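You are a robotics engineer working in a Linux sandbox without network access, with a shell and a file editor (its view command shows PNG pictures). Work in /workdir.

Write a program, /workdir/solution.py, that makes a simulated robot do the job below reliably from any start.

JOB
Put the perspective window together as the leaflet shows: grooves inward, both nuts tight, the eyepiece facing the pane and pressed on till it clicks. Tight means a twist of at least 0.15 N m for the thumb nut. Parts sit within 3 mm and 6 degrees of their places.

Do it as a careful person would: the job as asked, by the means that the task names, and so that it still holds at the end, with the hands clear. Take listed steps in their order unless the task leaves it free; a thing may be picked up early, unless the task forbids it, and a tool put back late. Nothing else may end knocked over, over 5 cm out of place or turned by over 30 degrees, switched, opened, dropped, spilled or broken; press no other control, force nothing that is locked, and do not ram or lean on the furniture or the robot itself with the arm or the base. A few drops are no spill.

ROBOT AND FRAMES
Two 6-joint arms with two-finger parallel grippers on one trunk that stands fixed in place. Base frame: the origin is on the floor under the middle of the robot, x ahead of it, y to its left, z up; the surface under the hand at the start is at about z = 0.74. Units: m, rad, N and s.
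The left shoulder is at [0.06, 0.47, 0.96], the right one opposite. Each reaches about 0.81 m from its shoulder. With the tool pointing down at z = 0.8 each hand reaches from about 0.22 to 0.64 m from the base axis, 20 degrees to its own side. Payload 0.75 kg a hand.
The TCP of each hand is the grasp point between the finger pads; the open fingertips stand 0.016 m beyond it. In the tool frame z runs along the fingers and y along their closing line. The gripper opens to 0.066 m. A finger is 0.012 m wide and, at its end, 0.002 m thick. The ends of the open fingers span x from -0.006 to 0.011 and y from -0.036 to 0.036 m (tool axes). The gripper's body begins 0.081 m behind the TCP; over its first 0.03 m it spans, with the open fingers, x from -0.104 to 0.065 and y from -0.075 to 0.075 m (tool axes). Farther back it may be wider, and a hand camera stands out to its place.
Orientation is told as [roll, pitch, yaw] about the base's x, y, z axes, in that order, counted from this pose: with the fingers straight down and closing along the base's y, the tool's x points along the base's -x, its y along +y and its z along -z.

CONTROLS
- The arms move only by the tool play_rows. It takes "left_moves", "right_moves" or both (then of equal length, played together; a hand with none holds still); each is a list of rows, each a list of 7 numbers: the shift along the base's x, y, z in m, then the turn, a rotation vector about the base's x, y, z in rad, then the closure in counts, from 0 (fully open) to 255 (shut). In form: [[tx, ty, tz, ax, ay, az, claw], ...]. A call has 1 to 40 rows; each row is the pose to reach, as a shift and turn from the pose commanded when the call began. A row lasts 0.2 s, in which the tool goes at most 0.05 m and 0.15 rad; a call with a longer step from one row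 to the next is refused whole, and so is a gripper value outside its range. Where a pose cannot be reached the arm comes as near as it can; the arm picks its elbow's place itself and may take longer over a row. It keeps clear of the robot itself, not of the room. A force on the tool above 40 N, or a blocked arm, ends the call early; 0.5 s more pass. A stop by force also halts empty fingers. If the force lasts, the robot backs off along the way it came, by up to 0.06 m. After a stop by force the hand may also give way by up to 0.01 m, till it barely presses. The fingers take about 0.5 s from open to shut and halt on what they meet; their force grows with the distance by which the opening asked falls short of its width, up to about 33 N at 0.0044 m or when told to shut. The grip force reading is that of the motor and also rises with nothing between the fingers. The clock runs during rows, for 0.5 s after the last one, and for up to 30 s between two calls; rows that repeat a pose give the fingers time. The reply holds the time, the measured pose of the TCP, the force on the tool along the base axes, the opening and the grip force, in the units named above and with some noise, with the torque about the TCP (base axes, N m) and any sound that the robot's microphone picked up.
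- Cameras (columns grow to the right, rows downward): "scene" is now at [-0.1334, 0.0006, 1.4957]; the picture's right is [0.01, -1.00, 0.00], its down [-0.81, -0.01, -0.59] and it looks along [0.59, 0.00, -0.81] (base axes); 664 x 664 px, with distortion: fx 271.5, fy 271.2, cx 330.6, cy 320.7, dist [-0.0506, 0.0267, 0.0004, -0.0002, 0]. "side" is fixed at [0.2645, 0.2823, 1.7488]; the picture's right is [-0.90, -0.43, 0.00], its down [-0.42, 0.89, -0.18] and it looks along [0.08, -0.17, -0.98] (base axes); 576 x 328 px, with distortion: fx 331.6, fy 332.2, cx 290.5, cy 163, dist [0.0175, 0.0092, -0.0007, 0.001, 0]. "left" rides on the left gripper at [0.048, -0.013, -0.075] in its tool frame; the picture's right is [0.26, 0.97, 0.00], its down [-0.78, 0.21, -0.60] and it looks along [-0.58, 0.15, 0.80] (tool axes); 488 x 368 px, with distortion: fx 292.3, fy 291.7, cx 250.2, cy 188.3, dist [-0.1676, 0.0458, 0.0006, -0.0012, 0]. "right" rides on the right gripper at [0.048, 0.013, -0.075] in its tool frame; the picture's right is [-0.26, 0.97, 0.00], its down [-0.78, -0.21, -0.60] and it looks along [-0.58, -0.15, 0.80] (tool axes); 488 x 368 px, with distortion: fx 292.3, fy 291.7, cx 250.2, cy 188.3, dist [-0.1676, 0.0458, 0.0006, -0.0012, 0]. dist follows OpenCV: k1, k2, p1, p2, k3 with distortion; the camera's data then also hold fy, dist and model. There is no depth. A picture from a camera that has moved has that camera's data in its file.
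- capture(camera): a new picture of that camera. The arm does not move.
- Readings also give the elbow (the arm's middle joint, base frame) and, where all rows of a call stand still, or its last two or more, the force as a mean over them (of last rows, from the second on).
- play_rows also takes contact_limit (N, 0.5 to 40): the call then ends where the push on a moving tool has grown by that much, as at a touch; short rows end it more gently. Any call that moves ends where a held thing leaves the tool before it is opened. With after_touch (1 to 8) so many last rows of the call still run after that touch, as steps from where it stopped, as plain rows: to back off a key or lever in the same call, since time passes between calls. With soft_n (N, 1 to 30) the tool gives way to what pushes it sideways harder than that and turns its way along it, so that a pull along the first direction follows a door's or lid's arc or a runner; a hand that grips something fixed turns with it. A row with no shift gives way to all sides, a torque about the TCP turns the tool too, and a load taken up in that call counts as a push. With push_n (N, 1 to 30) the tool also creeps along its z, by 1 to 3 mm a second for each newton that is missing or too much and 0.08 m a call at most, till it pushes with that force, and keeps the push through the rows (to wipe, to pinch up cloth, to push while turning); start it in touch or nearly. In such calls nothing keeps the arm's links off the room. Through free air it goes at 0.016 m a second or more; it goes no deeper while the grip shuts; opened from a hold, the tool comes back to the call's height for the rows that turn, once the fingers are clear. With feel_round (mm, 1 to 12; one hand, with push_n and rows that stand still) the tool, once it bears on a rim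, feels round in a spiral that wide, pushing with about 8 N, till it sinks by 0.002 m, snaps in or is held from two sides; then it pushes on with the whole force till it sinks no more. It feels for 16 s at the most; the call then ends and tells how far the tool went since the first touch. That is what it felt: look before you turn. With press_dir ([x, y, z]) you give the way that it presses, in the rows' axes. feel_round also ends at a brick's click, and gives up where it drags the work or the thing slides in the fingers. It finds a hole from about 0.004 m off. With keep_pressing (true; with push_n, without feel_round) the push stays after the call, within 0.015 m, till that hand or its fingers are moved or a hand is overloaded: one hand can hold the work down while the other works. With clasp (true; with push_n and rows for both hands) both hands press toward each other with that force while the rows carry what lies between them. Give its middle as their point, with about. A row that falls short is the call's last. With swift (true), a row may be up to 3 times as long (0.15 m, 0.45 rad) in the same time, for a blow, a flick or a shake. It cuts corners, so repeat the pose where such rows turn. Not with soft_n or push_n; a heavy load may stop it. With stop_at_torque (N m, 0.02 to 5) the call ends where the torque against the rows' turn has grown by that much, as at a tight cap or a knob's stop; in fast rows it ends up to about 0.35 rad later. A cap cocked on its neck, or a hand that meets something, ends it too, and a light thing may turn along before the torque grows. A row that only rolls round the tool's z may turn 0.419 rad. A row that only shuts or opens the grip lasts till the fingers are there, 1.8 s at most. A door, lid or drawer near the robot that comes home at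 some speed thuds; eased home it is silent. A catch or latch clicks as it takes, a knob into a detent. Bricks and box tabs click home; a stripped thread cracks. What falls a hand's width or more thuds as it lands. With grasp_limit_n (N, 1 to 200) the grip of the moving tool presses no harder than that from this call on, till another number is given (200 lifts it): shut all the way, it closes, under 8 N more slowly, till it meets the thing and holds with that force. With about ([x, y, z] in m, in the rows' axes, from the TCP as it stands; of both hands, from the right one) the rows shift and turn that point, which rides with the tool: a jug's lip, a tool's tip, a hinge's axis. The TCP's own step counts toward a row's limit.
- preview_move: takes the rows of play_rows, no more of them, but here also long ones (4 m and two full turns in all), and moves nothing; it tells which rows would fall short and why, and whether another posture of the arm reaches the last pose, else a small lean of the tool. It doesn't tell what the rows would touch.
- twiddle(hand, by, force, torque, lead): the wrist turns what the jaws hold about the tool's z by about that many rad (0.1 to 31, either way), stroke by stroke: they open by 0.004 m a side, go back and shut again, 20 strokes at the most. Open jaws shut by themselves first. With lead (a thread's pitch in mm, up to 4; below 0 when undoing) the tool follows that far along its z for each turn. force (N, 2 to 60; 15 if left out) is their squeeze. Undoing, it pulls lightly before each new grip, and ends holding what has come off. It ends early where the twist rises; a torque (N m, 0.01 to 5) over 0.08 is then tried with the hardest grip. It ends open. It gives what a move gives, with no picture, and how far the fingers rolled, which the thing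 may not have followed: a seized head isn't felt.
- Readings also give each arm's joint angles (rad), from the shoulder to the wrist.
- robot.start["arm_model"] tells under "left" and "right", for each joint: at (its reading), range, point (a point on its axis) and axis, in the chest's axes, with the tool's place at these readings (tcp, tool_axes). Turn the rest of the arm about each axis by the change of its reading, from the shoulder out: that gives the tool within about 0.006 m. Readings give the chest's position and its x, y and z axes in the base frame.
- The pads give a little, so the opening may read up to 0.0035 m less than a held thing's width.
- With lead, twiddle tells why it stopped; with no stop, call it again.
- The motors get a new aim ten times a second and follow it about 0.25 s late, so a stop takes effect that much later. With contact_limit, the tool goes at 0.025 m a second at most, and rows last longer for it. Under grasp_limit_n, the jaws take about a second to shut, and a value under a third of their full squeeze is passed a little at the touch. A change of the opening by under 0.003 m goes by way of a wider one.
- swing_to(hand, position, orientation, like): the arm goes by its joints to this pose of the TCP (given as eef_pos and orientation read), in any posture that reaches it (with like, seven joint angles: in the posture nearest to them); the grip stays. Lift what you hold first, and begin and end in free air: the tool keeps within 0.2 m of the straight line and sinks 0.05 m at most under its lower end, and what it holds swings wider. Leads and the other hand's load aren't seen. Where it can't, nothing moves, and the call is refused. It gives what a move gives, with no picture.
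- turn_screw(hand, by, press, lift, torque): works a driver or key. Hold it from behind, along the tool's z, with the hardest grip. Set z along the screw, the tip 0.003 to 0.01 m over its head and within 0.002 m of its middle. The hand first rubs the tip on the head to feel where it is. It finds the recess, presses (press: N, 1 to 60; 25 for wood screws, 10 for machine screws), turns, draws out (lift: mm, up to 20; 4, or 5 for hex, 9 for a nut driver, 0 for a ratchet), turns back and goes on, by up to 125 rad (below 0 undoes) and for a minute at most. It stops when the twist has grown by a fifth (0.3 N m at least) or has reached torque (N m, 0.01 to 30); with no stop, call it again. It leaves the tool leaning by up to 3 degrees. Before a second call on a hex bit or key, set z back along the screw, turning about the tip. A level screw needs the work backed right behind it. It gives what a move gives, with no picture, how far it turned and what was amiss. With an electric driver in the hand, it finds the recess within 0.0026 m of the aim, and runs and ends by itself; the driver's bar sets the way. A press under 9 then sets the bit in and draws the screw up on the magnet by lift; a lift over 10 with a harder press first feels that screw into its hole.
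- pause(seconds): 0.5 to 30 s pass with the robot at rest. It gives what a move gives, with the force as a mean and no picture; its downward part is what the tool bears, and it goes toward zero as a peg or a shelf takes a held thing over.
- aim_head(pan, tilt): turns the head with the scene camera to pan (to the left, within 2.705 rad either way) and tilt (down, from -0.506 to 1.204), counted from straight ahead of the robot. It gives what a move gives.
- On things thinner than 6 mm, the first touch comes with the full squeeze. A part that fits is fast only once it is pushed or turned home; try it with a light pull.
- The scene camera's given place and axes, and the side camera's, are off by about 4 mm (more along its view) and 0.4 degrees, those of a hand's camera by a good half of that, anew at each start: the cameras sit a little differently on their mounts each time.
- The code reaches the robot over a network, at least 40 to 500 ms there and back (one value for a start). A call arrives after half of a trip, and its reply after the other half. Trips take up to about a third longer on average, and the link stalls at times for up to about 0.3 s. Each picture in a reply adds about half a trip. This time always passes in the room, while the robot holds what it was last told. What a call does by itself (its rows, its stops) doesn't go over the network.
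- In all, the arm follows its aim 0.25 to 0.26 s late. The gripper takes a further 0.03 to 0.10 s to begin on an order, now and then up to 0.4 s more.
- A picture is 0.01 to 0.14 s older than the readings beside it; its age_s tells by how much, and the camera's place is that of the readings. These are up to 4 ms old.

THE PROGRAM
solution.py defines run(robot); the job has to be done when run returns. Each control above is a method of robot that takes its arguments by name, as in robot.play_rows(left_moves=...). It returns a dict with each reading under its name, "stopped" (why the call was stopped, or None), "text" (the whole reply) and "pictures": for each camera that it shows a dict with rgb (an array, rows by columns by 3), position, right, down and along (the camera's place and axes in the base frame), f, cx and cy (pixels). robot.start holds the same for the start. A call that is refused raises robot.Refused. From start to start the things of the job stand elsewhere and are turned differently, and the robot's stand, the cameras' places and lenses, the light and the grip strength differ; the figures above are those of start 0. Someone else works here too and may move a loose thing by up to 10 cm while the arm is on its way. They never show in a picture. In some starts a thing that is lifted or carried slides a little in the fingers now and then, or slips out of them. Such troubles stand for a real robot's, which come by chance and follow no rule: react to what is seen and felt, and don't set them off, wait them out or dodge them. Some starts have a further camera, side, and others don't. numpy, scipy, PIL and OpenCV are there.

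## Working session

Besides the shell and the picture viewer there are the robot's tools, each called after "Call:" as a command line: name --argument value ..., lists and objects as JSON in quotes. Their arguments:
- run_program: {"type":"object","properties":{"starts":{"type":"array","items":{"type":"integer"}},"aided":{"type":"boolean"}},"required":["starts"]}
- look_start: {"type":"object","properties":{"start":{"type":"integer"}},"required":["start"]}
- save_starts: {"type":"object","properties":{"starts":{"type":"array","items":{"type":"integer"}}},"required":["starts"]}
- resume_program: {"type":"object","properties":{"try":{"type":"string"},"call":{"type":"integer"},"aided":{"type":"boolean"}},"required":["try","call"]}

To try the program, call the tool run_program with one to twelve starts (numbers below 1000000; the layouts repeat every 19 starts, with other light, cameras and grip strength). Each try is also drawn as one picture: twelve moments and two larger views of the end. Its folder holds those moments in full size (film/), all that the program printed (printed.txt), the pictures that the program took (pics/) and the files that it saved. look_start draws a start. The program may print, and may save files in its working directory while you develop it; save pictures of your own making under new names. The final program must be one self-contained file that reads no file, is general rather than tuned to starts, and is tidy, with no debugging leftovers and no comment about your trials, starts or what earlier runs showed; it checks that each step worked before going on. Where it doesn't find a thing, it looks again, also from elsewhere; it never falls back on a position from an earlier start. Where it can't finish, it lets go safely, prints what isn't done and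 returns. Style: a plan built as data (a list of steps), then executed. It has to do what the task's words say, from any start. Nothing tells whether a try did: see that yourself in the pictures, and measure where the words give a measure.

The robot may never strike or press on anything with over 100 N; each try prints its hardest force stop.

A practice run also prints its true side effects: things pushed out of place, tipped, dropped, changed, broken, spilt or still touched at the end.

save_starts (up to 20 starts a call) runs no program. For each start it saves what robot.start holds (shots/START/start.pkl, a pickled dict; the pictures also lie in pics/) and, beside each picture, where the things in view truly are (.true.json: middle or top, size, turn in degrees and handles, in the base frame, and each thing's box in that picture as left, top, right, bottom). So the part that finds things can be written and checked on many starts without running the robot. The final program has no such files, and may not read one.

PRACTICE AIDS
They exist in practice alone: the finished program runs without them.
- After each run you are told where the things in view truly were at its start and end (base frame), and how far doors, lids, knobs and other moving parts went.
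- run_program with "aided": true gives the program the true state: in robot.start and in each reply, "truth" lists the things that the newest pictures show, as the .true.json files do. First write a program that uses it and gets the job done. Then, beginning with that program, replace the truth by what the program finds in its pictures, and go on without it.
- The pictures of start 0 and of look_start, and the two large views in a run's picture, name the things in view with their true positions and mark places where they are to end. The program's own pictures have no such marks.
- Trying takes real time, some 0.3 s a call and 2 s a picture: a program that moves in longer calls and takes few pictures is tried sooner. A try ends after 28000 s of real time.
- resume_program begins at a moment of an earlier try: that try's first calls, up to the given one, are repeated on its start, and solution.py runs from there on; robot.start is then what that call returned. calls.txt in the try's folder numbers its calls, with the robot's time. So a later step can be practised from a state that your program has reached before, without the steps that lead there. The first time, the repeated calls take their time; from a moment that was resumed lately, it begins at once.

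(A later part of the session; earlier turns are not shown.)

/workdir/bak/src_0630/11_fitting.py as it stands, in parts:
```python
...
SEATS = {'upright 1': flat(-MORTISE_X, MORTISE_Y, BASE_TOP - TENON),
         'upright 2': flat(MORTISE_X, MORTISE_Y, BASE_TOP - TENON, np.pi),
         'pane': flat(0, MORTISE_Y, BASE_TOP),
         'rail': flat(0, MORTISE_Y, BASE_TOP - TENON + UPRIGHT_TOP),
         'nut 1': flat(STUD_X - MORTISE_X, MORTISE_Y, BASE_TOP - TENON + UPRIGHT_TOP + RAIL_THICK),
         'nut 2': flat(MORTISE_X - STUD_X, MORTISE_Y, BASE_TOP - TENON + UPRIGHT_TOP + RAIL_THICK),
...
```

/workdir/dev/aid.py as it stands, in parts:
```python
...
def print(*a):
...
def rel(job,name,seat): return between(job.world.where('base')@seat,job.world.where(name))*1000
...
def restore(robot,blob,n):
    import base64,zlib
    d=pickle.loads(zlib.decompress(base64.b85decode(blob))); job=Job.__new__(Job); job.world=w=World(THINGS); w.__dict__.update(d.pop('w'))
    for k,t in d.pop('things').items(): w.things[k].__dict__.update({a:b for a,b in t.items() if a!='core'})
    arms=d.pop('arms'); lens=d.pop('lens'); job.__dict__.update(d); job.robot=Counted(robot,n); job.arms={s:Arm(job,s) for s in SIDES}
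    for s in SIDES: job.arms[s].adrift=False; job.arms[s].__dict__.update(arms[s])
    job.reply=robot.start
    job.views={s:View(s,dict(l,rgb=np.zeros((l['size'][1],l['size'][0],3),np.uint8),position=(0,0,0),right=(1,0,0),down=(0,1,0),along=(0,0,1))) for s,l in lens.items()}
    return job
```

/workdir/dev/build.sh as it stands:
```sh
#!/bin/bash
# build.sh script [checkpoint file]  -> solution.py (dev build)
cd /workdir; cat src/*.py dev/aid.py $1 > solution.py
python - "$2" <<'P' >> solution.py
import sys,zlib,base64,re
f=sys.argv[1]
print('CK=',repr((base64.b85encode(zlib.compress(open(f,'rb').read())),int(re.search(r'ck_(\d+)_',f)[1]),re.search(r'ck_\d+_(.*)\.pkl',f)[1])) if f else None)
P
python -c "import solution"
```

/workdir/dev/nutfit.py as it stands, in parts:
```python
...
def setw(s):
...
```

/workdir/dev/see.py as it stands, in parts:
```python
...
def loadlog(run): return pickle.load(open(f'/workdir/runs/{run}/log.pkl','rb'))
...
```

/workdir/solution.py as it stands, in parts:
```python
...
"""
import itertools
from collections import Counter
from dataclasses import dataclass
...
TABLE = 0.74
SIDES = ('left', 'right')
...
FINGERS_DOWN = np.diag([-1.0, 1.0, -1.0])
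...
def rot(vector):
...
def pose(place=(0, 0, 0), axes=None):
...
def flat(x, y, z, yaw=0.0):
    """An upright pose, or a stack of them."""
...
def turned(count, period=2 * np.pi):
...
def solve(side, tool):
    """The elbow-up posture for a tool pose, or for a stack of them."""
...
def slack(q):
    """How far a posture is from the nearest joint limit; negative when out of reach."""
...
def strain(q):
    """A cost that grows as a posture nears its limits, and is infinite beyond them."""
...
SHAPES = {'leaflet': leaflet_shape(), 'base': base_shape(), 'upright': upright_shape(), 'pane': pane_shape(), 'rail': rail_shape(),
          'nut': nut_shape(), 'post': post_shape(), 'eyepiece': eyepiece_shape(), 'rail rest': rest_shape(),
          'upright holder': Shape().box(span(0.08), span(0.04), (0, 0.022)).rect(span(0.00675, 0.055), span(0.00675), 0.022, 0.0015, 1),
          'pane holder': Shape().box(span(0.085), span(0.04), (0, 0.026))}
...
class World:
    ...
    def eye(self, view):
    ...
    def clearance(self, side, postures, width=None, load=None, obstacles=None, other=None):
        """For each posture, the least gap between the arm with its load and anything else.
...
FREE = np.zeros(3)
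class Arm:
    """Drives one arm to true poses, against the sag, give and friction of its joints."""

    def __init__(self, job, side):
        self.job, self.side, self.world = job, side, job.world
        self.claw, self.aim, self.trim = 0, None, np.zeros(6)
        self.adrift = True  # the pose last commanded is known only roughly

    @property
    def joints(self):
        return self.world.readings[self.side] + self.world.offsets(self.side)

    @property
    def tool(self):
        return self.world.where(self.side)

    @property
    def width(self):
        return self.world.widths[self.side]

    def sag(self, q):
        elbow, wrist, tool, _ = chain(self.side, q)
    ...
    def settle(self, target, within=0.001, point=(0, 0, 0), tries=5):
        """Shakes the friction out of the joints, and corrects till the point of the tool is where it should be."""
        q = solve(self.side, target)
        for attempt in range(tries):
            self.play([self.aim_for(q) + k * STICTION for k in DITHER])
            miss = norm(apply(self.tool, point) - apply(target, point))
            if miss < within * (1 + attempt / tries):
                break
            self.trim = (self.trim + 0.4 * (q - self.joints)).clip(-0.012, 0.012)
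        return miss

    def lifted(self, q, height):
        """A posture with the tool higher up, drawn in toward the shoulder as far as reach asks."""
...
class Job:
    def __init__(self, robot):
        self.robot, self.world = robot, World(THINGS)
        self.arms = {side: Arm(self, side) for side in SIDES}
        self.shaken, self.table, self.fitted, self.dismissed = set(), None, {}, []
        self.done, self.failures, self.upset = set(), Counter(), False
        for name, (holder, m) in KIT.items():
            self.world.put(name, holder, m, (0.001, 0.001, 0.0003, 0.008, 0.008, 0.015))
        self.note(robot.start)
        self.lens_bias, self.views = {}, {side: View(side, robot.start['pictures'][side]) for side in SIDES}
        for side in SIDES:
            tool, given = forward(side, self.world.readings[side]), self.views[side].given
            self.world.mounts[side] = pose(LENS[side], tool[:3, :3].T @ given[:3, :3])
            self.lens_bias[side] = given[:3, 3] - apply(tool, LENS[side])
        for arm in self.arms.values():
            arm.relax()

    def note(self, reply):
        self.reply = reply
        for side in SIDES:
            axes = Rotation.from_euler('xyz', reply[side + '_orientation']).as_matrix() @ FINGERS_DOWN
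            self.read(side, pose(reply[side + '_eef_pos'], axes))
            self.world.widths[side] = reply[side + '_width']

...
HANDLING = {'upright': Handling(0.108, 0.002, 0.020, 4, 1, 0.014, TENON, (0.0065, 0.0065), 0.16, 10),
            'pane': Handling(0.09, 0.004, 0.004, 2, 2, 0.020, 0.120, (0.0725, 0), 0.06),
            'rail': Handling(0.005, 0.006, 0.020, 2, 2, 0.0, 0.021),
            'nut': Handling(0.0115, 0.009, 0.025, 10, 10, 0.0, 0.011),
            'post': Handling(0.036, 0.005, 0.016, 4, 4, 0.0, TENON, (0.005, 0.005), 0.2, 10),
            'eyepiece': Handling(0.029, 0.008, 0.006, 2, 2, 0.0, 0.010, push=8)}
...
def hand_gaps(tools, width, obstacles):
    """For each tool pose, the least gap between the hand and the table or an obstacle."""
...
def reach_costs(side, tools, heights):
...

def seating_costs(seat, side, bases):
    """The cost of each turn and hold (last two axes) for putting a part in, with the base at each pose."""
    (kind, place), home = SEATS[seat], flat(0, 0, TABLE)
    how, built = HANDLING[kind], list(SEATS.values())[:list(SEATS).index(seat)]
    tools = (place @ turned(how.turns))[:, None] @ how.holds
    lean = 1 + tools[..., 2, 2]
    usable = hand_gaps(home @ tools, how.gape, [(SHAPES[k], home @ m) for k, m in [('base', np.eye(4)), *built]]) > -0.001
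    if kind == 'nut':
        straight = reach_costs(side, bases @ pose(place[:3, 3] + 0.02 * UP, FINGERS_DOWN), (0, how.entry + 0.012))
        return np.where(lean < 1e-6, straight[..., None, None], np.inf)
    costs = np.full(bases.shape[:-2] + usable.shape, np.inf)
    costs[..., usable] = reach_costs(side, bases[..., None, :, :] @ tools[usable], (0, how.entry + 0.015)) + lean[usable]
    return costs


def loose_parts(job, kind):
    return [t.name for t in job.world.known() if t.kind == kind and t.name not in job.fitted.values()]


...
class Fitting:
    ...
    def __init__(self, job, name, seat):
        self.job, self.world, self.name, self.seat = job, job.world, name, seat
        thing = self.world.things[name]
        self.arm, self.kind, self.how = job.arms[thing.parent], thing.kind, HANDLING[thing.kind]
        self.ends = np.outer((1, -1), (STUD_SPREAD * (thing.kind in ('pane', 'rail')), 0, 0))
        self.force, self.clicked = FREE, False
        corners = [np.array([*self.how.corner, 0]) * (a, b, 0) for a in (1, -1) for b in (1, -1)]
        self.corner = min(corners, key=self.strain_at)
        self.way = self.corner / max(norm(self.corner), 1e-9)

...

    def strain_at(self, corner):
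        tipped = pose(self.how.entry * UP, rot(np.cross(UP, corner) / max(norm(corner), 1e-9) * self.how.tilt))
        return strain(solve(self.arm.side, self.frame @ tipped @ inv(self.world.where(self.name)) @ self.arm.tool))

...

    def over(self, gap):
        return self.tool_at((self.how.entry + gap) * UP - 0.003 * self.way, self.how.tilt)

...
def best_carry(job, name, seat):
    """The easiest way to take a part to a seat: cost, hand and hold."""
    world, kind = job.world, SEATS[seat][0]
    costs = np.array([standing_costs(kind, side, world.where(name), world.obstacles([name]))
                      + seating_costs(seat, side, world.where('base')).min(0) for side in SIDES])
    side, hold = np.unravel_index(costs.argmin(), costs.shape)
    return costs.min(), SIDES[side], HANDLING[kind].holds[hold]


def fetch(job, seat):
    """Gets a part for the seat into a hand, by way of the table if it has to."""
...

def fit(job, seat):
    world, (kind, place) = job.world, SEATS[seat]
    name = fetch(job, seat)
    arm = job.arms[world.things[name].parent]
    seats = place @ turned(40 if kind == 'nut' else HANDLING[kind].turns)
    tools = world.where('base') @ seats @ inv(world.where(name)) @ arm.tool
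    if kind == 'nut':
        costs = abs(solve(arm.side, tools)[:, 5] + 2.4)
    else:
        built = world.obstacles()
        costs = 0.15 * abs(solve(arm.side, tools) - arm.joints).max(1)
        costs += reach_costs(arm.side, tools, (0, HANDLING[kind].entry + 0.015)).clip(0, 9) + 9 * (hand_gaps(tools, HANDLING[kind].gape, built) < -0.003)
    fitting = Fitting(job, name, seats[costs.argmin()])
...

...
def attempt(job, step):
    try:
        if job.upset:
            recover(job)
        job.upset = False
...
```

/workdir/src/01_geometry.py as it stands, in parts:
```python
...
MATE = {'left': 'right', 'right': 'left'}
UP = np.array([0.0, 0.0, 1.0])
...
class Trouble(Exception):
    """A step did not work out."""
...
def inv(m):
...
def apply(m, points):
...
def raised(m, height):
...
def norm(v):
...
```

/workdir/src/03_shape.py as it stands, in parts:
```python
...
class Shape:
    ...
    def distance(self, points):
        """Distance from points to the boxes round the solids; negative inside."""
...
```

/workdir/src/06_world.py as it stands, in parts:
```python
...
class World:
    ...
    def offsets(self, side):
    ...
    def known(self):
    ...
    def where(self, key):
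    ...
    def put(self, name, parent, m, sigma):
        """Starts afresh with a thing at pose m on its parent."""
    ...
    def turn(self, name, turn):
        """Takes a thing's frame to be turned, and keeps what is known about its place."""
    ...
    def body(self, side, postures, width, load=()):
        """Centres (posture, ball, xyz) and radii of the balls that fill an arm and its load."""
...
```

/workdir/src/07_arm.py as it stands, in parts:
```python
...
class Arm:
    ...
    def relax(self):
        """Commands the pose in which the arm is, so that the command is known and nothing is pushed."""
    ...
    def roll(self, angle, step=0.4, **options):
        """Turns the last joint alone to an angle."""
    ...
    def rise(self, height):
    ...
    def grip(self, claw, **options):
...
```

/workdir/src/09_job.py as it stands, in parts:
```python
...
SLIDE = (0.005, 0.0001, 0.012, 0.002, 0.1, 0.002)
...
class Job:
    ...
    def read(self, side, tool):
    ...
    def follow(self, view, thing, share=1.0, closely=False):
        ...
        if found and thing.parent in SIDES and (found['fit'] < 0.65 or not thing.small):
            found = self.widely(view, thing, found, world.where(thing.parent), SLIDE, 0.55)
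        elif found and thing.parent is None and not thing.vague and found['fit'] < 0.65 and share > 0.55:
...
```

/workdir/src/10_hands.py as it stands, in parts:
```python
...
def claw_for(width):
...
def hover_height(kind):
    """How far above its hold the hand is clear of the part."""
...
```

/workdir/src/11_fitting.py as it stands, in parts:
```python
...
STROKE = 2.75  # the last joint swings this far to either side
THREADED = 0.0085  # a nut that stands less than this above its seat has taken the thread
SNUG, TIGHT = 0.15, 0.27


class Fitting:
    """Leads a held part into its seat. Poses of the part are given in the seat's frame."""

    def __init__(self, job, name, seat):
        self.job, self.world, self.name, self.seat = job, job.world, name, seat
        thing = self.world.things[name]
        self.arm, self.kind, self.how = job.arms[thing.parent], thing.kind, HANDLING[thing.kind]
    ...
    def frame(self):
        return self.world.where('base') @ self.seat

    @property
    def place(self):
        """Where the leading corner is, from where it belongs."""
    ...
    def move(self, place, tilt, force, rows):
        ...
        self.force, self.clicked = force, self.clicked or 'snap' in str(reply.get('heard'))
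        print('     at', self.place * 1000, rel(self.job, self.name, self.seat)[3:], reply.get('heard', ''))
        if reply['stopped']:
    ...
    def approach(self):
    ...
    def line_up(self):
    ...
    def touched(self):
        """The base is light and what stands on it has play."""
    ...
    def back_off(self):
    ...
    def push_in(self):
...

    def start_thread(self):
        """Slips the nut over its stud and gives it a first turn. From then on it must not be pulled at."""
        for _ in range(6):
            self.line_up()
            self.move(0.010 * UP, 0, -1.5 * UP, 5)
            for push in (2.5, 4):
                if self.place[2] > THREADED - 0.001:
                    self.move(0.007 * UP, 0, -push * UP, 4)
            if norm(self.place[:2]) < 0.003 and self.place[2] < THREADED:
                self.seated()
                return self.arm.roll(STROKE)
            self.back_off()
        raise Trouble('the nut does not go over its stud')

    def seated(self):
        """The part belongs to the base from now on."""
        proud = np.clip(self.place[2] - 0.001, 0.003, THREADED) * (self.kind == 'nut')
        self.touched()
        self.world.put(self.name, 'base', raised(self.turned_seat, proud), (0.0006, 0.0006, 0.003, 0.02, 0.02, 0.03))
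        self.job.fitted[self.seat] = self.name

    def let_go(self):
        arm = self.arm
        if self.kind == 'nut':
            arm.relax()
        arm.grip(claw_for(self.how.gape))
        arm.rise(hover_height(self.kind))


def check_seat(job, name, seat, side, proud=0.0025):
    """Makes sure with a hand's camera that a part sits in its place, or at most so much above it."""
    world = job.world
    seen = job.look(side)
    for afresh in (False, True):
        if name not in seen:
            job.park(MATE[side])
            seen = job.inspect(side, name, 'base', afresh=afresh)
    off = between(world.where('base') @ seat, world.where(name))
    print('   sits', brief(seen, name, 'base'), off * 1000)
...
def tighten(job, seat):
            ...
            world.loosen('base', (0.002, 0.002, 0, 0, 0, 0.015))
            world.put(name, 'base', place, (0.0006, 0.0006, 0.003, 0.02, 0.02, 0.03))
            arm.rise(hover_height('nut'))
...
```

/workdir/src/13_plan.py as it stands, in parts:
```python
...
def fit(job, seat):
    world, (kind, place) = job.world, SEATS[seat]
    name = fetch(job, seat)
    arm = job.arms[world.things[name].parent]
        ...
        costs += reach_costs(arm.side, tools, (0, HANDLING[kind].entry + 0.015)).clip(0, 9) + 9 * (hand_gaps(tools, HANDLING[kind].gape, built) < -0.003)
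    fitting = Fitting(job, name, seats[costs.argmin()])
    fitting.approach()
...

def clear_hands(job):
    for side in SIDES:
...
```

```bash
cd /workdir && python - <<'E'
from dev.ed import *
sub('11','''    def __init__(self, job, name, seat):
        self.job, self.world, self.name, self.seat = job, job.world, name, seat
''','''    def __init__(self, job, name, seat, home):
        self.job, self.world, self.name, self.seat, self.home = job, job.world, name, seat, home
''')
sub('11',"return self.world.where('base') @ self.seat\n","return self.world.where('base') @ self.home\n")
s=open('/workdir/src/11_fitting.py').read().replace("rel(self.job, self.name, self.seat)","rel(self.job, self.name, self.home)"); open('/workdir/src/11_fitting.py','w').write(s)
cut('11',"    def start_thread(self):","def check_seat",'''    def start_thread(self):
        """Slips the nut over its stud and gives it a first turn."""
        for _ in range(6):
            self.line_up()
            self.move(0.010 * UP, 0, -1.5 * UP, 5)
            for push in (2.5, 4):
                if self.place[2] > THREADED - 0.001:
                    self.move(0.007 * UP, 0, -push * UP, 4)
            if norm(self.place[:2]) < 0.003 and self.place[2] < THREADED:
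                self.leave(0.0055, fast=True)
                self.arm.roll(STROKE)
                return self.arm.relax()
            self.back_off()
        raise Trouble('the nut does not go over its stud')

    def leave(self, height=0.0, fast=False):
        """The part belongs to the base from now on. One that is fast on it will not be pulled at again."""
        self.touched()
        self.world.put(self.name, 'base', raised(self.home, height), SEATED)
        if fast:
            self.job.fitted[self.seat] = self.name

    def put_in(self):
        self.approach()
        if self.kind == 'nut':
            self.start_thread()
        else:
            self.push_in()
            if self.kind == 'eyepiece' and not self.clicked:
                raise Trouble('the eyepiece has not clicked')
            self.leave(fast=self.clicked)
        self.arm.grip(claw_for(self.how.gape))
        self.arm.rise(hover_height(self.kind))
        check_seat(self.job, self.name, self.home, MATE[self.arm.side], THREADED if self.kind == 'nut' else 0.0025)
        self.job.fitted[self.seat] = self.name


''')
sub('11',"world.put(name, 'base', place, (0.0006, 0.0006, 0.003, 0.02, 0.02, 0.03))","world.put(name, 'base', place, SEATED)")
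sub('11',"SNUG, TIGHT = 0.15, 0.27\n","SNUG, TIGHT = 0.15, 0.27\nSEATED = (0.0006, 0.0006, 0.003, 0.02, 0.02, 0.03)\n")
cut('13',"    fitting = Fitting(job, name, seats[costs.argmin()])","def clear_hands",'''    Fitting(job, name, seat, seats[costs.argmin()]).put_in()


''')
sub('13','''    world, (kind, place) = job.world, SEATS[seat]
''','''    if seat in job.fitted:
        return
    world, (kind, place) = job.world, SEATS[seat]
''')
sub('09',"world.where(thing.parent), SLIDE, 0.55)","world.where(thing.parent), SLIDE, 0.72 if thing.small else 0.6)")
E
dev/build.sh dev/full.py runs/030_start7/ck_325_8.pkl
```

```text
(no output)
```

Call:
resume_program --try "030_start7" --call 325 --aided true

```text
start 7: the program ran to its end; ended at 1253 s after 218 calls; force stops 4, the hardest at 40 N; side effects: pw post is still touched; pw post does not stay where it was left; picture: runs/031_start7/film.png
truly, at the start (base frame, m): window base middle [0.447, 0.043, 0.751], turned 48.0 degrees; grooved upright middle [0.401, 0.422, 0.825], turned -169.0 degrees; grooved upright middle [0.412, 0.369, 0.825], turned -169.0 degrees; grid pane middle [0.511, -0.237, 0.805], turned -85.0 degrees; top rail middle [0.343, -0.322, 0.759], turned -72.0 degrees; sight post middle [0.292, 0.041, 0.769], turned 129.0 degrees; thumb nut middle [0.501, 0.227, 0.747], turned -86.0 degrees; thumb nut middle [0.546, 0.304, 0.747], turned -70.0 degrees; eyepiece middle [0.615, 0.102, 0.76], turned 125.0 degrees; upright holder middle [0.412, 0.369, 0.751], turned -79.0 degrees; rail rest middle [0.343, -0.322, 0.747], turned -72.0 degrees; pane holder middle [0.511, -0.237, 0.753], turned -85.0 degrees; leaflet middle [0.783, 0.124, 0.873], turned -84.0 degrees
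truly, at the end (base frame, m): window base middle [0.444, 0.045, 0.751], turned 46.0 degrees; grooved upright middle [0.357, 0.023, 0.826], turned 44.0 degrees; grooved upright middle [0.462, 0.133, 0.826], turned -136.0 degrees; grid pane middle [0.409, 0.077, 0.822], turned -133.0 degrees; top rail middle [0.41, 0.077, 0.887], turned 47.0 degrees; sight post middle [0.495, -0.001, 0.842], turned 43.0 degrees; thumb nut middle [0.355, 0.02, 0.899], turned 9.0 degrees; thumb nut middle [0.465, 0.134, 0.899], turned 2.0 degrees; eyepiece middle [0.615, 0.102, 0.76], turned 125.0 degrees; pane holder middle [0.509, -0.237, 0.753], turned -84.0 degrees; rail rest middle [0.343, -0.322, 0.747], turned -72.0 degrees; leaflet middle [0.783, 0.124, 0.873], turned -84.0 degrees; upright holder middle [0.411, 0.368, 0.751], turned -78.0 degrees
stand the post in the base: the post would not go in: stopped in row 6 (left hand): the force on the tool passed its limit at 40 N
stand the post in the base: the post would not go in: stopped in row 6 (left hand): the force on the tool passed its limit at 40 N
stand the post in the base: the post would not go in: stopped in row 6 (left hand): the force on the tool passed its limit at 40 N
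not done 10 t 1252.6
```

```bash
cd /workdir && cat runs/031_start7/debug.txt | cut -c1-200 | head -70
```

```text
== checkpoint 8 call 325 t 761.4
carry nut 2 left 0.05 [-0.  0. -1.]
nut 2:0.93/0 base:0.76/0 [ 0.8 -1.5 11.1] [-2.3 -5.1 -1.6] [ 0.4  0.3  0.3  6.5  8.4 69.3]
nut 2:0.96/0 base:0.76/0 [ 0.5 -0.8 14.4] [ 1.6 -7.4  1.4] [ 0.4  0.3  0.3  6.1  8.5 69.3]
     at [-0.   1.4 10.9] [ 5.4 -2.8 -6.8] 
     at [-0.   1.1  6.7] [3.6 1.8 4.2] 
   sits nut 2:0.87/0 base:0.77/0 [-0.   0.2  5.6  1.9  8.7  0. ]
** start the second nut True base [445.  45.] 46 est [-2.9  7.3  9.9] second nut [-0.4  0.1  5. ] 42 real 106 cpu 8
== checkpoint 9 call 362 t 839.6
     stroke 0 False [ 0.4  0.4 -1.2] 2.8099135305787803 [0.09, 0.21, 0.17] [3.6, -3.0, 12.9] 
     stroke 1 False [ 1.   0.3 -0.8] 2.810079227881735 [-0.05, -0.14, 0.08] [-6.1, 5.9, 8.5] 
     stroke 2 False [ 2.   0.3 -1.7] 2.812000082201498 [-0.2, 0.0, 0.12] [-5.3, 4.7, 9.3] 
     stroke 3 False [-0.3  1.6 -3.6] 2.8172228968170505 [0.12, 0.05, 0.13] [0.9, -1.1, 8.5] 
     stroke 4 False [ 0.5  0.9 -0.6] 2.8113199391913315 [0.07, 0.19, 0.17] [2.0, -2.4, 11.1] 
   [951.9] play_rows {'stop_at_torque': 0.15} stopped: stopped in row 15 (left hand): the torque grew by the amount asked; the commanded pose is now the measured one | 
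     stroke 5 False [-0.9  0.8 -4. ] 2.565089698447184 [0.04, -0.03, -0.15] [0.4, 0.2, -0.4] 
   [966.6] play_rows {'stop_at_torque': 0.27} stopped: stopped in row 5 (left hand): the torque grew by the amount asked; the commanded pose is now the measured one | 
     stroke 6 True [-0.5  0.3 -1.7] -2.5556327311079374 [-0.04, -0.18, -0.2] [-1.8, 2.1, 0.6] 
   sits nut 2:0.86/0 base:0.76/0 [ 0.2 -0.1  0.5  4.3 -3.5  0. ]
** tighten the second nut True base [444.  45.] 46 est [-2.9  6.9 14.6] second nut [-0.4  0.1  0. ] -44 real 304 cpu 10
== checkpoint 10 call 419 t 971.9
carry post left 0.22 [-0.3  0.  -1. ]
post:0.65/4 base:0.78/1 [-19.6   1.   61.9] [143.6 217.8  -3.7] [0.2 0.2 0.2 2.2 5.  6.5]
post:0.61/3 base:0.77/0 [-22.    0.9  63.2] [146.9 235.3   4.3] [0.3 0.2 0.2 2.2 4.6 6. ]
post:0.57/1 base:0.77/1 [-18.8   1.9  61.7] [145.8 217.3  -4.7] [0.2 0.2 0.2 2.1 4.6 5.7]
   [1069.5] play_rows {} stopped: stopped in row 6 (left hand): the force on the tool passed its limit at 40 N (the readings are from after the stop); the commanded pose is now the measured one | stop
     at [-19.8   3.9  62.3] [135.9 227.7 -18.9] 
stand the post in the base: the post would not go in: stopped in row 6 (left hand): the force on the tool passed its limit at 40 N (the readings are from after the stop); the commanded pose is now the
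** stand the post in the base False base [444.  45.] 46 est [-2.6  6.9 16.5] second nut [-0.4  0.1  0. ] -44 real 549 cpu 20
== checkpoint 10 call 458 t 1070.5
post:0.63/3 base:0.77/1 [-19.2   6.1  64.2] [153.2 223.2  -1.7] [0.6 0.5 0.2 3.4 5.6 7.2]
post:0.68/1 base:0.77/0 [-21.    5.9  64.3] [150.9 227.2  -1.8] [0.5 0.4 0.2 3.1 5.4 6.8]
post:0.62/0 base:0.78/0 [-20.2   5.8  64.6] [153.7 230.1   3.2] [0.5 0.4 0.2 3.  5.4 6.6]
   [1160.6] play_rows {} stopped: stopped in row 6 (left hand): the force on the tool passed its limit at 40 N (the readings are from after the stop); the commanded pose is now the measured one | stop
     at [-17.3   5.4  64. ] [149.9 216.2  -3.4] 
stand the post in the base: the post would not go in: stopped in row 6 (left hand): the force on the tool passed its limit at 40 N (the readings are from after the stop); the commanded pose is now the
** stand the post in the base False base [444.  45.] 46 est [-1.8  6.5 16. ] second nut [-0.4  0.1  0. ] -44 real 754 cpu 29
== checkpoint 10 call 500 t 1161.6
post:0.62/4 base:0.78/1 [-22.1   2.3  66.6] [149.3 233.1   1.3] [0.6 0.5 0.2 3.5 5.9 7.6]
   [1233.1] play_rows {} stopped: stopped in row 4 (left hand): the force on the tool passed its limit at 40 N (the readings are from after the stop); the commanded pose is now the measured one | stop
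post:0.70/0 base:0.77/0 [-20.6   2.8  65.6] [144.8 225.  -17.5] [0.5 0.4 0.2 3.2 5.4 7. ]
post:0.66/1 base:0.78/0 [-21.5   1.2  65. ] [147.4 228.   -0.1] [0.5 0.4 0.2 3.  5.3 6.7]
   [1251.6] play_rows {} stopped: stopped in row 6 (left hand): the force on the tool passed its limit at 40 N (the readings are from after the stop); the commanded pose is now the measured one | stop
     at [-23.8   2.4  66.4] [131.7 241.2 -18. ] 
stand the post in the base: the post would not go in: stopped in row 6 (left hand): the force on the tool passed its limit at 40 N (the readings are from after the stop); the commanded pose is now the
** stand the post in the base False base [444.  45.] 46 est [-1.6  7.5 16. ] second nut [-0.4 -1.3  0. ] -44 real 958 cpu 39
not done 10 t 1252.6
```

```bash
cd /workdir && python dev/see.py 031_start7 | sed -n '14,30p' | cut -c1-170; ls runs/031_start7/film; python - <<'E'
from dev.nutfit import *
np.set_printoptions(precision=3,suppress=True)
L=loadlog('031_start7')
for i,e in enumerate(L):
    if 1030<e['t']<1070 and e['cam']=='left':
        w=setw(e['before']); q=w.readings['left']+w.offsets('left'); c,r=w.body('left',[q],w.widths['left'])
        print(i,q,w.where('left')[:3,2])
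        for t in w.known():
            if t.parent=='base':
                d=t.shape.distance(apply(inv(w.where(t.name)),c[0]))-r; k=d.argmin()
                if d[k]<0.02: print('  ',t.name,d[k].round(4),k,len(r),apply(inv(w.where('left')),c[0][k]))
E
```

```text
13 996.6 left post:0.85/22 base:0.74/1 upright holder:0.93/1 upright 1:0.63/4 rail:0.82/5
14 1007.0 left base:0.54/2 post:0.71/1
15 1016.0 left base:0.95/2 pane holder:0.68/1 post:0.62/0
16 1021.8 right base:0.78/0 upright 2:0.70/0 pane:0.71/0 post:0.60/9
17 1037.6 left pane holder:0.81/4 base:0.95/2 post:0.69/0
18 1037.6 right base:0.78/1 upright 2:0.70/0 pane:0.69/4 post:0.65/4
19 1051.5 left pane holder:0.89/1 post:0.65/0
20 1051.5 right base:0.77/0 upright 2:0.68/0 pane:0.72/3 post:0.66/0
21 1065.9 left pane holder:0.81/1 base:0.95/1 post:0.69/0
22 1065.9 right base:0.77/1 upright 2:0.66/0 pane:0.72/1 post:0.60/0
23 1086.1 scene base:0.90/0 rail rest:0.70/1 upright holder:0.87/0 pane holder:0.88/0 upright 1:0.60/2 upright 2:0.55/0 rail:0.60/0 pane:0.32/2 nut 1:0.50/0 nut 2:0.68/1 
24 1092.2 right base:0.80/0 upright 1:0.85/1 rail:0.76/3 pane:0.76/3 nut 2:0.82/1
25 1095.2 right base:0.79/1 upright 1:0.83/1 rail:0.81/5 pane:0.79/0 nut 2:0.58/1
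26 1106.3 left base:0.95/1 pane holder:0.86/1 post:0.62/1
27 1112.2 right base:0.78/1 pane:0.74/1 upright 2:0.66/0 post:0.61/0
28 1128.0 left pane holder:0.66/1 post:0.63/0
29 1128.0 right base:0.77/1 pane:0.80/4 upright 2:0.65/0 post:0.63/3
00_511s.png
01_567s.png
02_634s.png
03_707s.png
04_761s.png
05_841s.png
06_933s.png
07_1025s.png
08_1086s.png
09_1162s.png
10_1241s.png
11_1253s.png
17 [-0.787  0.756  1.202 -0.186  0.679  0.067] [ 0.262 -0.427 -0.866]
   rail 0.0024 15 56 [ 0.048  0.013 -0.085]
   pane 0.0143 15 56 [ 0.048  0.013 -0.085]
19 [-0.787  0.751  1.212 -0.191  0.658  0.068] [ 0.272 -0.437 -0.857]
   rail 0.0029 15 56 [ 0.048  0.013 -0.085]
   pane 0.0147 15 56 [ 0.048  0.013 -0.085]
21 [-0.788  0.751  1.211 -0.192  0.674  0.076] [ 0.26  -0.43  -0.865]
   rail 0.0013 15 56 [ 0.048  0.013 -0.085]
   pane 0.0132 15 56 [ 0.048  0.013 -0.085]
```

```bash
cd /workdir && python - <<'E'
from dev.ed import *
sub('01',"import itertools\n","import functools\nimport itertools\n")
sub('10','''    @property
    def holds(self):''','''    @property
    def corners(self):
        return np.unique([(a * self.corner[0], b * self.corner[1], 0.0) for a in (1, -1) for b in (1, -1)], axis=0)

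    @functools.cached_property
    def holds(self):''')
cut('10',"def seating_costs(seat","def loose_parts",'''def tipped(corner, tilt):
    """The turn about a corner of a part's foot that makes it the lowest one."""
    return pose(corner, rot(np.cross(UP, corner) / max(norm(corner), 1e-9) * tilt)) @ pose(-corner)


@functools.cache
def crowding(seat):
    """For each turn and hold, a cost for how near the hand comes to what has been built by then."""
    (kind, place), home = SEATS[seat], flat(0, 0, TABLE)
    how, built = HANDLING[kind], [('base', np.eye(4)), *list(SEATS.values())[:list(SEATS).index(seat)]]

    def gaps(part, heights):
        tools = (home @ place @ turned(how.turns) @ part)[:, None] @ how.holds
        return np.min([hand_gaps(raised(tools, h), how.gape, [(SHAPES[k], home @ m) for k, m in built]) for h in heights], 0)

    way_in = how.entry + np.array([0, 0.02, 0.04])
    least = np.minimum(gaps(np.eye(4), [0, *way_in]), np.max([gaps(tipped(c, how.tilt), way_in) for c in how.corners], 0))
    return np.where(least > -0.001, 40 * (min(least.max(), 0.012) - least).clip(0), np.inf)


def seating_costs(seat, side, bases):
    """The cost of each turn and hold (last two axes) for putting a part in, with the base at each pose."""
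    kind, place = SEATS[seat]
    how = HANDLING[kind]
    tools = (place @ turned(how.turns))[:, None] @ how.holds
    lean = 1 + tools[..., 2, 2]
    if kind == 'nut':
        straight = reach_costs(side, bases @ pose(place[:3, 3] + 0.02 * UP, FINGERS_DOWN), (0, how.entry + 0.012))
        return np.where(lean < 1e-6, straight[..., None, None], np.inf)
    costs, usable = np.zeros(bases.shape[:-2] + lean.shape) + lean + crowding(seat), np.isfinite(crowding(seat))
    costs[..., usable] += reach_costs(side, bases[..., None, :, :] @ tools[usable], (0, how.entry + 0.015))
    return costs


''')
sub('11',"def __init__(self, job, name, seat, home):","def __init__(self, job, name, seat, home, corner):")
cut('11',"        corners = [np.array([*self.how.corner","    @property\n    def frame",'''        self.corner, self.way = corner, corner / max(norm(corner), 1e-9)

''')
cut('11',"    def strain_at(self","    def over(self",'''    def effort(self):
        """How awkward this way in is for the arm."""
        arm = self.arm
        postures = solve(arm.side, np.array([self.over(0.03), self.over(0), self.tool_at(FREE)]))
        if self.kind == 'nut':
            return 9 * abs(postures[1, 5] + 2.4)
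        gap = self.world.clearance(arm.side, postures, load=(), other=()).min()
        return (min(strain(postures[1:]).max(), 9) - 30 * min(slack(postures[1:]).min(), 0)
                + 0.15 * abs(postures[0] - arm.joints).max() + 100 * max(0.012 - gap, 0) + 20 * (gap < -0.002))

    def tool_at(self, place, tilt=0.0):
        return self.frame @ pose(place) @ tipped(self.corner, tilt) @ inv(self.world.where(self.name)) @ self.arm.tool

''')
cut('13',"def fit(job, seat):","def clear_hands",'''def fit(job, seat):
    kind, place = SEATS[seat]
    if seat not in job.fitted:
        name, how = fetch(job, seat), HANDLING[kind]
        ways = [Fitting(job, name, seat, home, corner)
                for home in place @ turned(40 if kind == 'nut' else how.turns) for corner in how.corners]
        min(ways, key=lambda way: way.effort() + job.whim()).put_in()


''')
sub('13','''                      + seating_costs(seat, side, world.where('base')).min(0) for side in SIDES])
    side, hold = np.unravel_index(costs.argmin(), costs.shape)
''','''                      + seating_costs(seat, side, world.where('base')).min(0) for side in SIDES])
    side, hold = np.unravel_index((costs + job.whim(costs.shape)).argmin(), costs.shape)
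''')
sub('09','''    def note(self, reply):''','''    def whim(self, shape=None):
        """Chance costs that grow with the failures of a step, so that it is not tried the same way each time."""
        return self.chance.random(shape) * 0.3 * self.setbacks

    def note(self, reply):''')
sub('09',"""        self.done, self.failures, self.upset = set(), Counter(), False
""","""        self.done, self.failures, self.upset = set(), Counter(), False
        self.chance, self.setbacks = np.random.default_rng(0), 0
""")
sub('13','''    try:
        if job.upset:''','''    job.setbacks = job.failures[step]
    try:
        if job.upset:''')
sub('07','''            if miss < within * (1 + attempt / tries):
                break
''','''            if miss < within * (1 + attempt / tries):
                break
            if miss > 0.015:
                self.relax()
                raise Trouble('the %s hand is held up' % self.side)
''')
sub('/workdir/dev/aid.py',"    job.reply=robot.start","    job.reply=robot.start; job.chance=np.random.default_rng(0)")
E
dev/build.sh dev/full.py runs/031_start7/ck_419_10.pkl; python - <<'E'
from solution import *
from builtins import print
np.set_printoptions(precision=2,suppress=True,linewidth=220)
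for s in SEATS:
    if 'nut' not in s: c=crowding(s); print(s); print(c.reshape(len(c),-1,13)[0])
E
```

```text
first upright
[[0. 0. 0. 0. 0. 0. 0. 0. 0. 0. 0. 0. 0.]
 [0. 0. 0. 0. 0. 0. 0. 0. 0. 0. 0. 0. 0.]
 [0. 0. 0. 0. 0. 0. 0. 0. 0. 0. 0. 0. 0.]
 [0. 0. 0. 0. 0. 0. 0. 0. 0. 0. 0. 0. 0.]]
second upright
[[ inf  inf  inf 0.17 0.   0.   0.   0.   0.   0.   0.   0.   0.  ]
 [0.   0.   0.   0.   0.   0.   0.   0.   0.   0.   0.   0.   0.  ]
 [0.   0.   0.   0.   0.   0.   0.   0.   0.   0.   0.   0.   0.  ]
 [0.   0.   0.   0.   0.   0.   0.   0.   0.   0.   0.   0.   0.  ]]
pane
[[ inf  inf 0.27 0.   0.   0.   0.   0.   0.18  inf  inf  inf  inf]
 [ inf  inf 0.27 0.   0.   0.   0.   0.   0.18  inf  inf  inf  inf]]
rail
[[0.   0.   0.   0.   0.   0.   0.   0.   0.   0.   0.   0.06 0.2 ]
 [0.   0.   0.   0.   0.   0.   0.   0.   0.   0.   0.   0.06 0.2 ]]
post
[[0.23 0.24 0.21 0.14 0.14 0.14 0.14 0.14 0.14 0.14 0.21 0.24 0.23]
 [ inf  inf  inf  inf  inf  inf  inf 0.27 0.09 0.12 0.13 0.14 0.13]
 [0.23 0.24 0.21 0.14 0.14 0.14 0.14 0.14 0.14 0.14 0.21 0.24 0.23]
 [0.01 0.03 0.04 0.05 0.04 0.03 0.   0.05 0.32  inf  inf  inf  inf]]
eyepiece
[[0.3  0.3  0.28 0.11 0.   0.   0.   0.   0.   0.11 0.28 0.3  0.3 ]
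 [0.3  0.3  0.28 0.11 0.   0.   0.   0.   0.   0.11 0.28 0.3  0.3 ]]
```

Call:
resume_program --try "031_start7" --call 419 --aided true

```text
start 7: the program ran to its end; ended at 1236 s after 95 calls; force stops 0; side effects: none; picture: runs/032_start7/film.png
truly, at the start (base frame, m): window base middle [0.447, 0.043, 0.751], turned 48.0 degrees; grooved upright middle [0.401, 0.422, 0.825], turned -169.0 degrees; grooved upright middle [0.412, 0.369, 0.825], turned -169.0 degrees; grid pane middle [0.511, -0.237, 0.805], turned -85.0 degrees; top rail middle [0.343, -0.322, 0.759], turned -72.0 degrees; sight post middle [0.292, 0.041, 0.769], turned 129.0 degrees; thumb nut middle [0.501, 0.227, 0.747], turned -86.0 degrees; thumb nut middle [0.546, 0.304, 0.747], turned -70.0 degrees; eyepiece middle [0.615, 0.102, 0.76], turned 125.0 degrees; upright holder middle [0.412, 0.369, 0.751], turned -79.0 degrees; rail rest middle [0.343, -0.322, 0.747], turned -72.0 degrees; pane holder middle [0.511, -0.237, 0.753], turned -85.0 degrees; leaflet middle [0.783, 0.124, 0.873], turned -84.0 degrees
truly, at the end (base frame, m): window base middle [0.443, 0.041, 0.751], turned 45.0 degrees; grooved upright middle [0.356, 0.021, 0.825], turned 42.0 degrees; grooved upright middle [0.463, 0.129, 0.825], turned -137.0 degrees; grid pane middle [0.409, 0.074, 0.821], turned -134.0 degrees; top rail middle [0.409, 0.074, 0.887], turned 46.0 degrees; sight post middle [0.48, 0.004, 0.777], turned 135.0 degrees; thumb nut middle [0.353, 0.019, 0.899], turned 8.0 degrees; thumb nut middle [0.465, 0.131, 0.899], turned 0.0 degrees; eyepiece middle [0.48, 0.004, 0.816], turned 45.0 degrees; upright holder middle [0.411, 0.368, 0.751], turned -78.0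 degrees; rail rest middle [0.343, -0.322, 0.747], turned -72.0 degrees; pane holder middle [0.509, -0.237, 0.753], turned -84.0 degrees
The perspective window is done 12 t 1235.9
```

```bash
cd /workdir && cat runs/032_start7/debug.txt | cut -c1-200 | head -70; cp -r src bak/src_1000
```

```text
== checkpoint 10 call 419 t 972.9
carry post right 0.38 [-0.4  0.  -0.9]
post:0.66/3 base:0.73/1 [-3.3 -2.1 16.8] [-138.5  141.8    0.6] [0.2 0.2 0.1 2.1 4.2 6.4]
     at [-2.5 -2.6 13.3] [-141.1  147.8    2.6] 
     at [-2.5 -2.2 13.1] [-142.9  152.8    4. ] 
     at [-2.2 -1.7 13.2] [-142.6  152.     0.9] 
     at [2.  0.7 7.7] [-138.5  141.1   -2.3] 
     at [4.6 2.3 3.4] [ -1.2  -3.1 -13.3] 
post:0.69/1 base:0.71/6 [0.7 0.2 2.8] [ -0.4 -22.7   9. ] [0.4 0.4 0.4 2.7 5.9 6.5]
   ends [0.7 0.2 2.7 0.7 0.2 2.7]
     at [0.8 0.3 0. ] [ 1.8  4.5 -2.9] 
     at [ 1.1  0.2 -0.1] [-5.2  0.1 -5.4] 
     at [0.7 0.4 0.1] [9.9 3.  3.2] 
   sits post:0.64/0 base:0.74/0 [-0.   0.   0.6  5.  -2.8  0.8]
** stand the post in the base True base [443.  41.] 45 est [-2.4  6.9 14.3] post [ 0.  -0.3  0. ] 90 real 152 cpu 29
== checkpoint 11 call 460 t 1088.4
carry eyepiece left inf [-0.8  0.  -0.6]
move eyepiece left [ 350. -125.] 1.0708628378735927 0.19916899143487743
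carry eyepiece right 0.23 [-0.3  0.  -1. ]
eyepiece:0.73/5 base:0.87/0 [-0.   0.2 12.7] [ 0.6  8.4 -4.2] [0.2 0.2 0.3 4.6 8.3 7.3]
     at [ 3.9 -0.4  2.5] [ -2.  -13.8   4.2] 
eyepiece:0.76/4 base:0.91/0 [ 3.2 -0.5  2.6] [ -0.4 -19.4   4.7] [0.2 0.2 0.3 4.3 8.2 7.1]
   ends [ 3.2 -0.5  2.6  3.2 -0.5  2.6]
     at [ 2.  -0.1  1.1] [-1.2  8.1 -1. ] snap
     at [ 2.2 -0.1  1. ] [-1.2 10.2 -9. ] 
     at [ 2.2 -0.5  1.2] [1.7 6.3 6. ] 
   sits eyepiece:0.73/2 base:0.91/0 [ 0.4  0.4  0.7 15.3  3.3  1.8]
** press the eyepiece on True base [443.  41.] 45 est [-2.9  7.2 14.5] eyepiece [ 0.  -0.3  0. ] 0 real 330 cpu 63
== checkpoint 12 call 511 t 1227.3
** take the hands away True base [443.  41.] 45 est [-2.9  7.2 14.5] eyepiece [ 0.  -0.3  0. ] 0 real 336 cpu 64
The perspective window is done 12 t 1235.9
```

View /workdir/runs/032_start7/film.png

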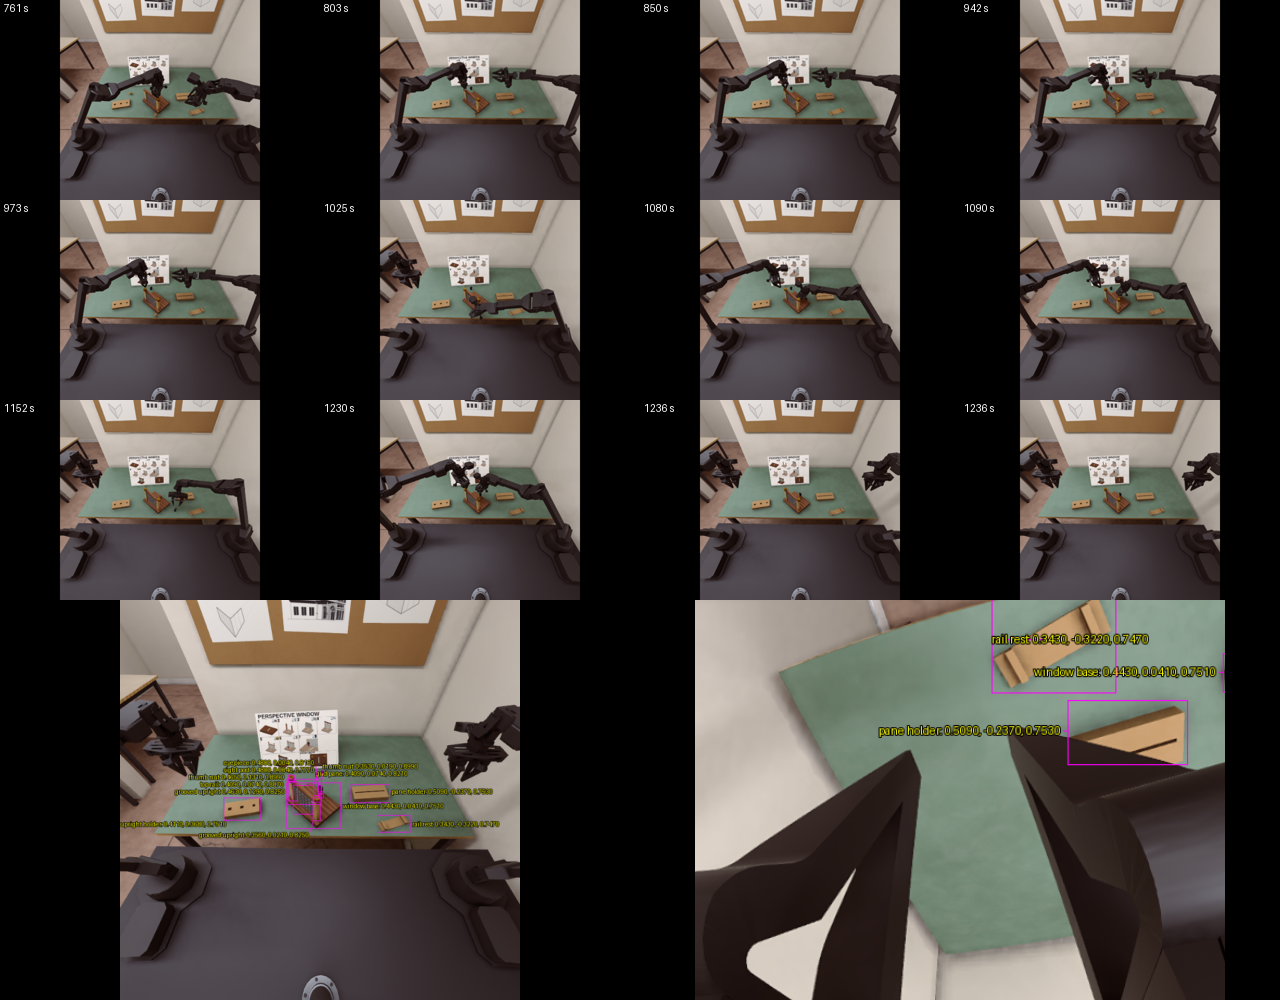

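```bash
cd /workdir && dev/build.sh dev/full.py
```

```text
(no output)
```

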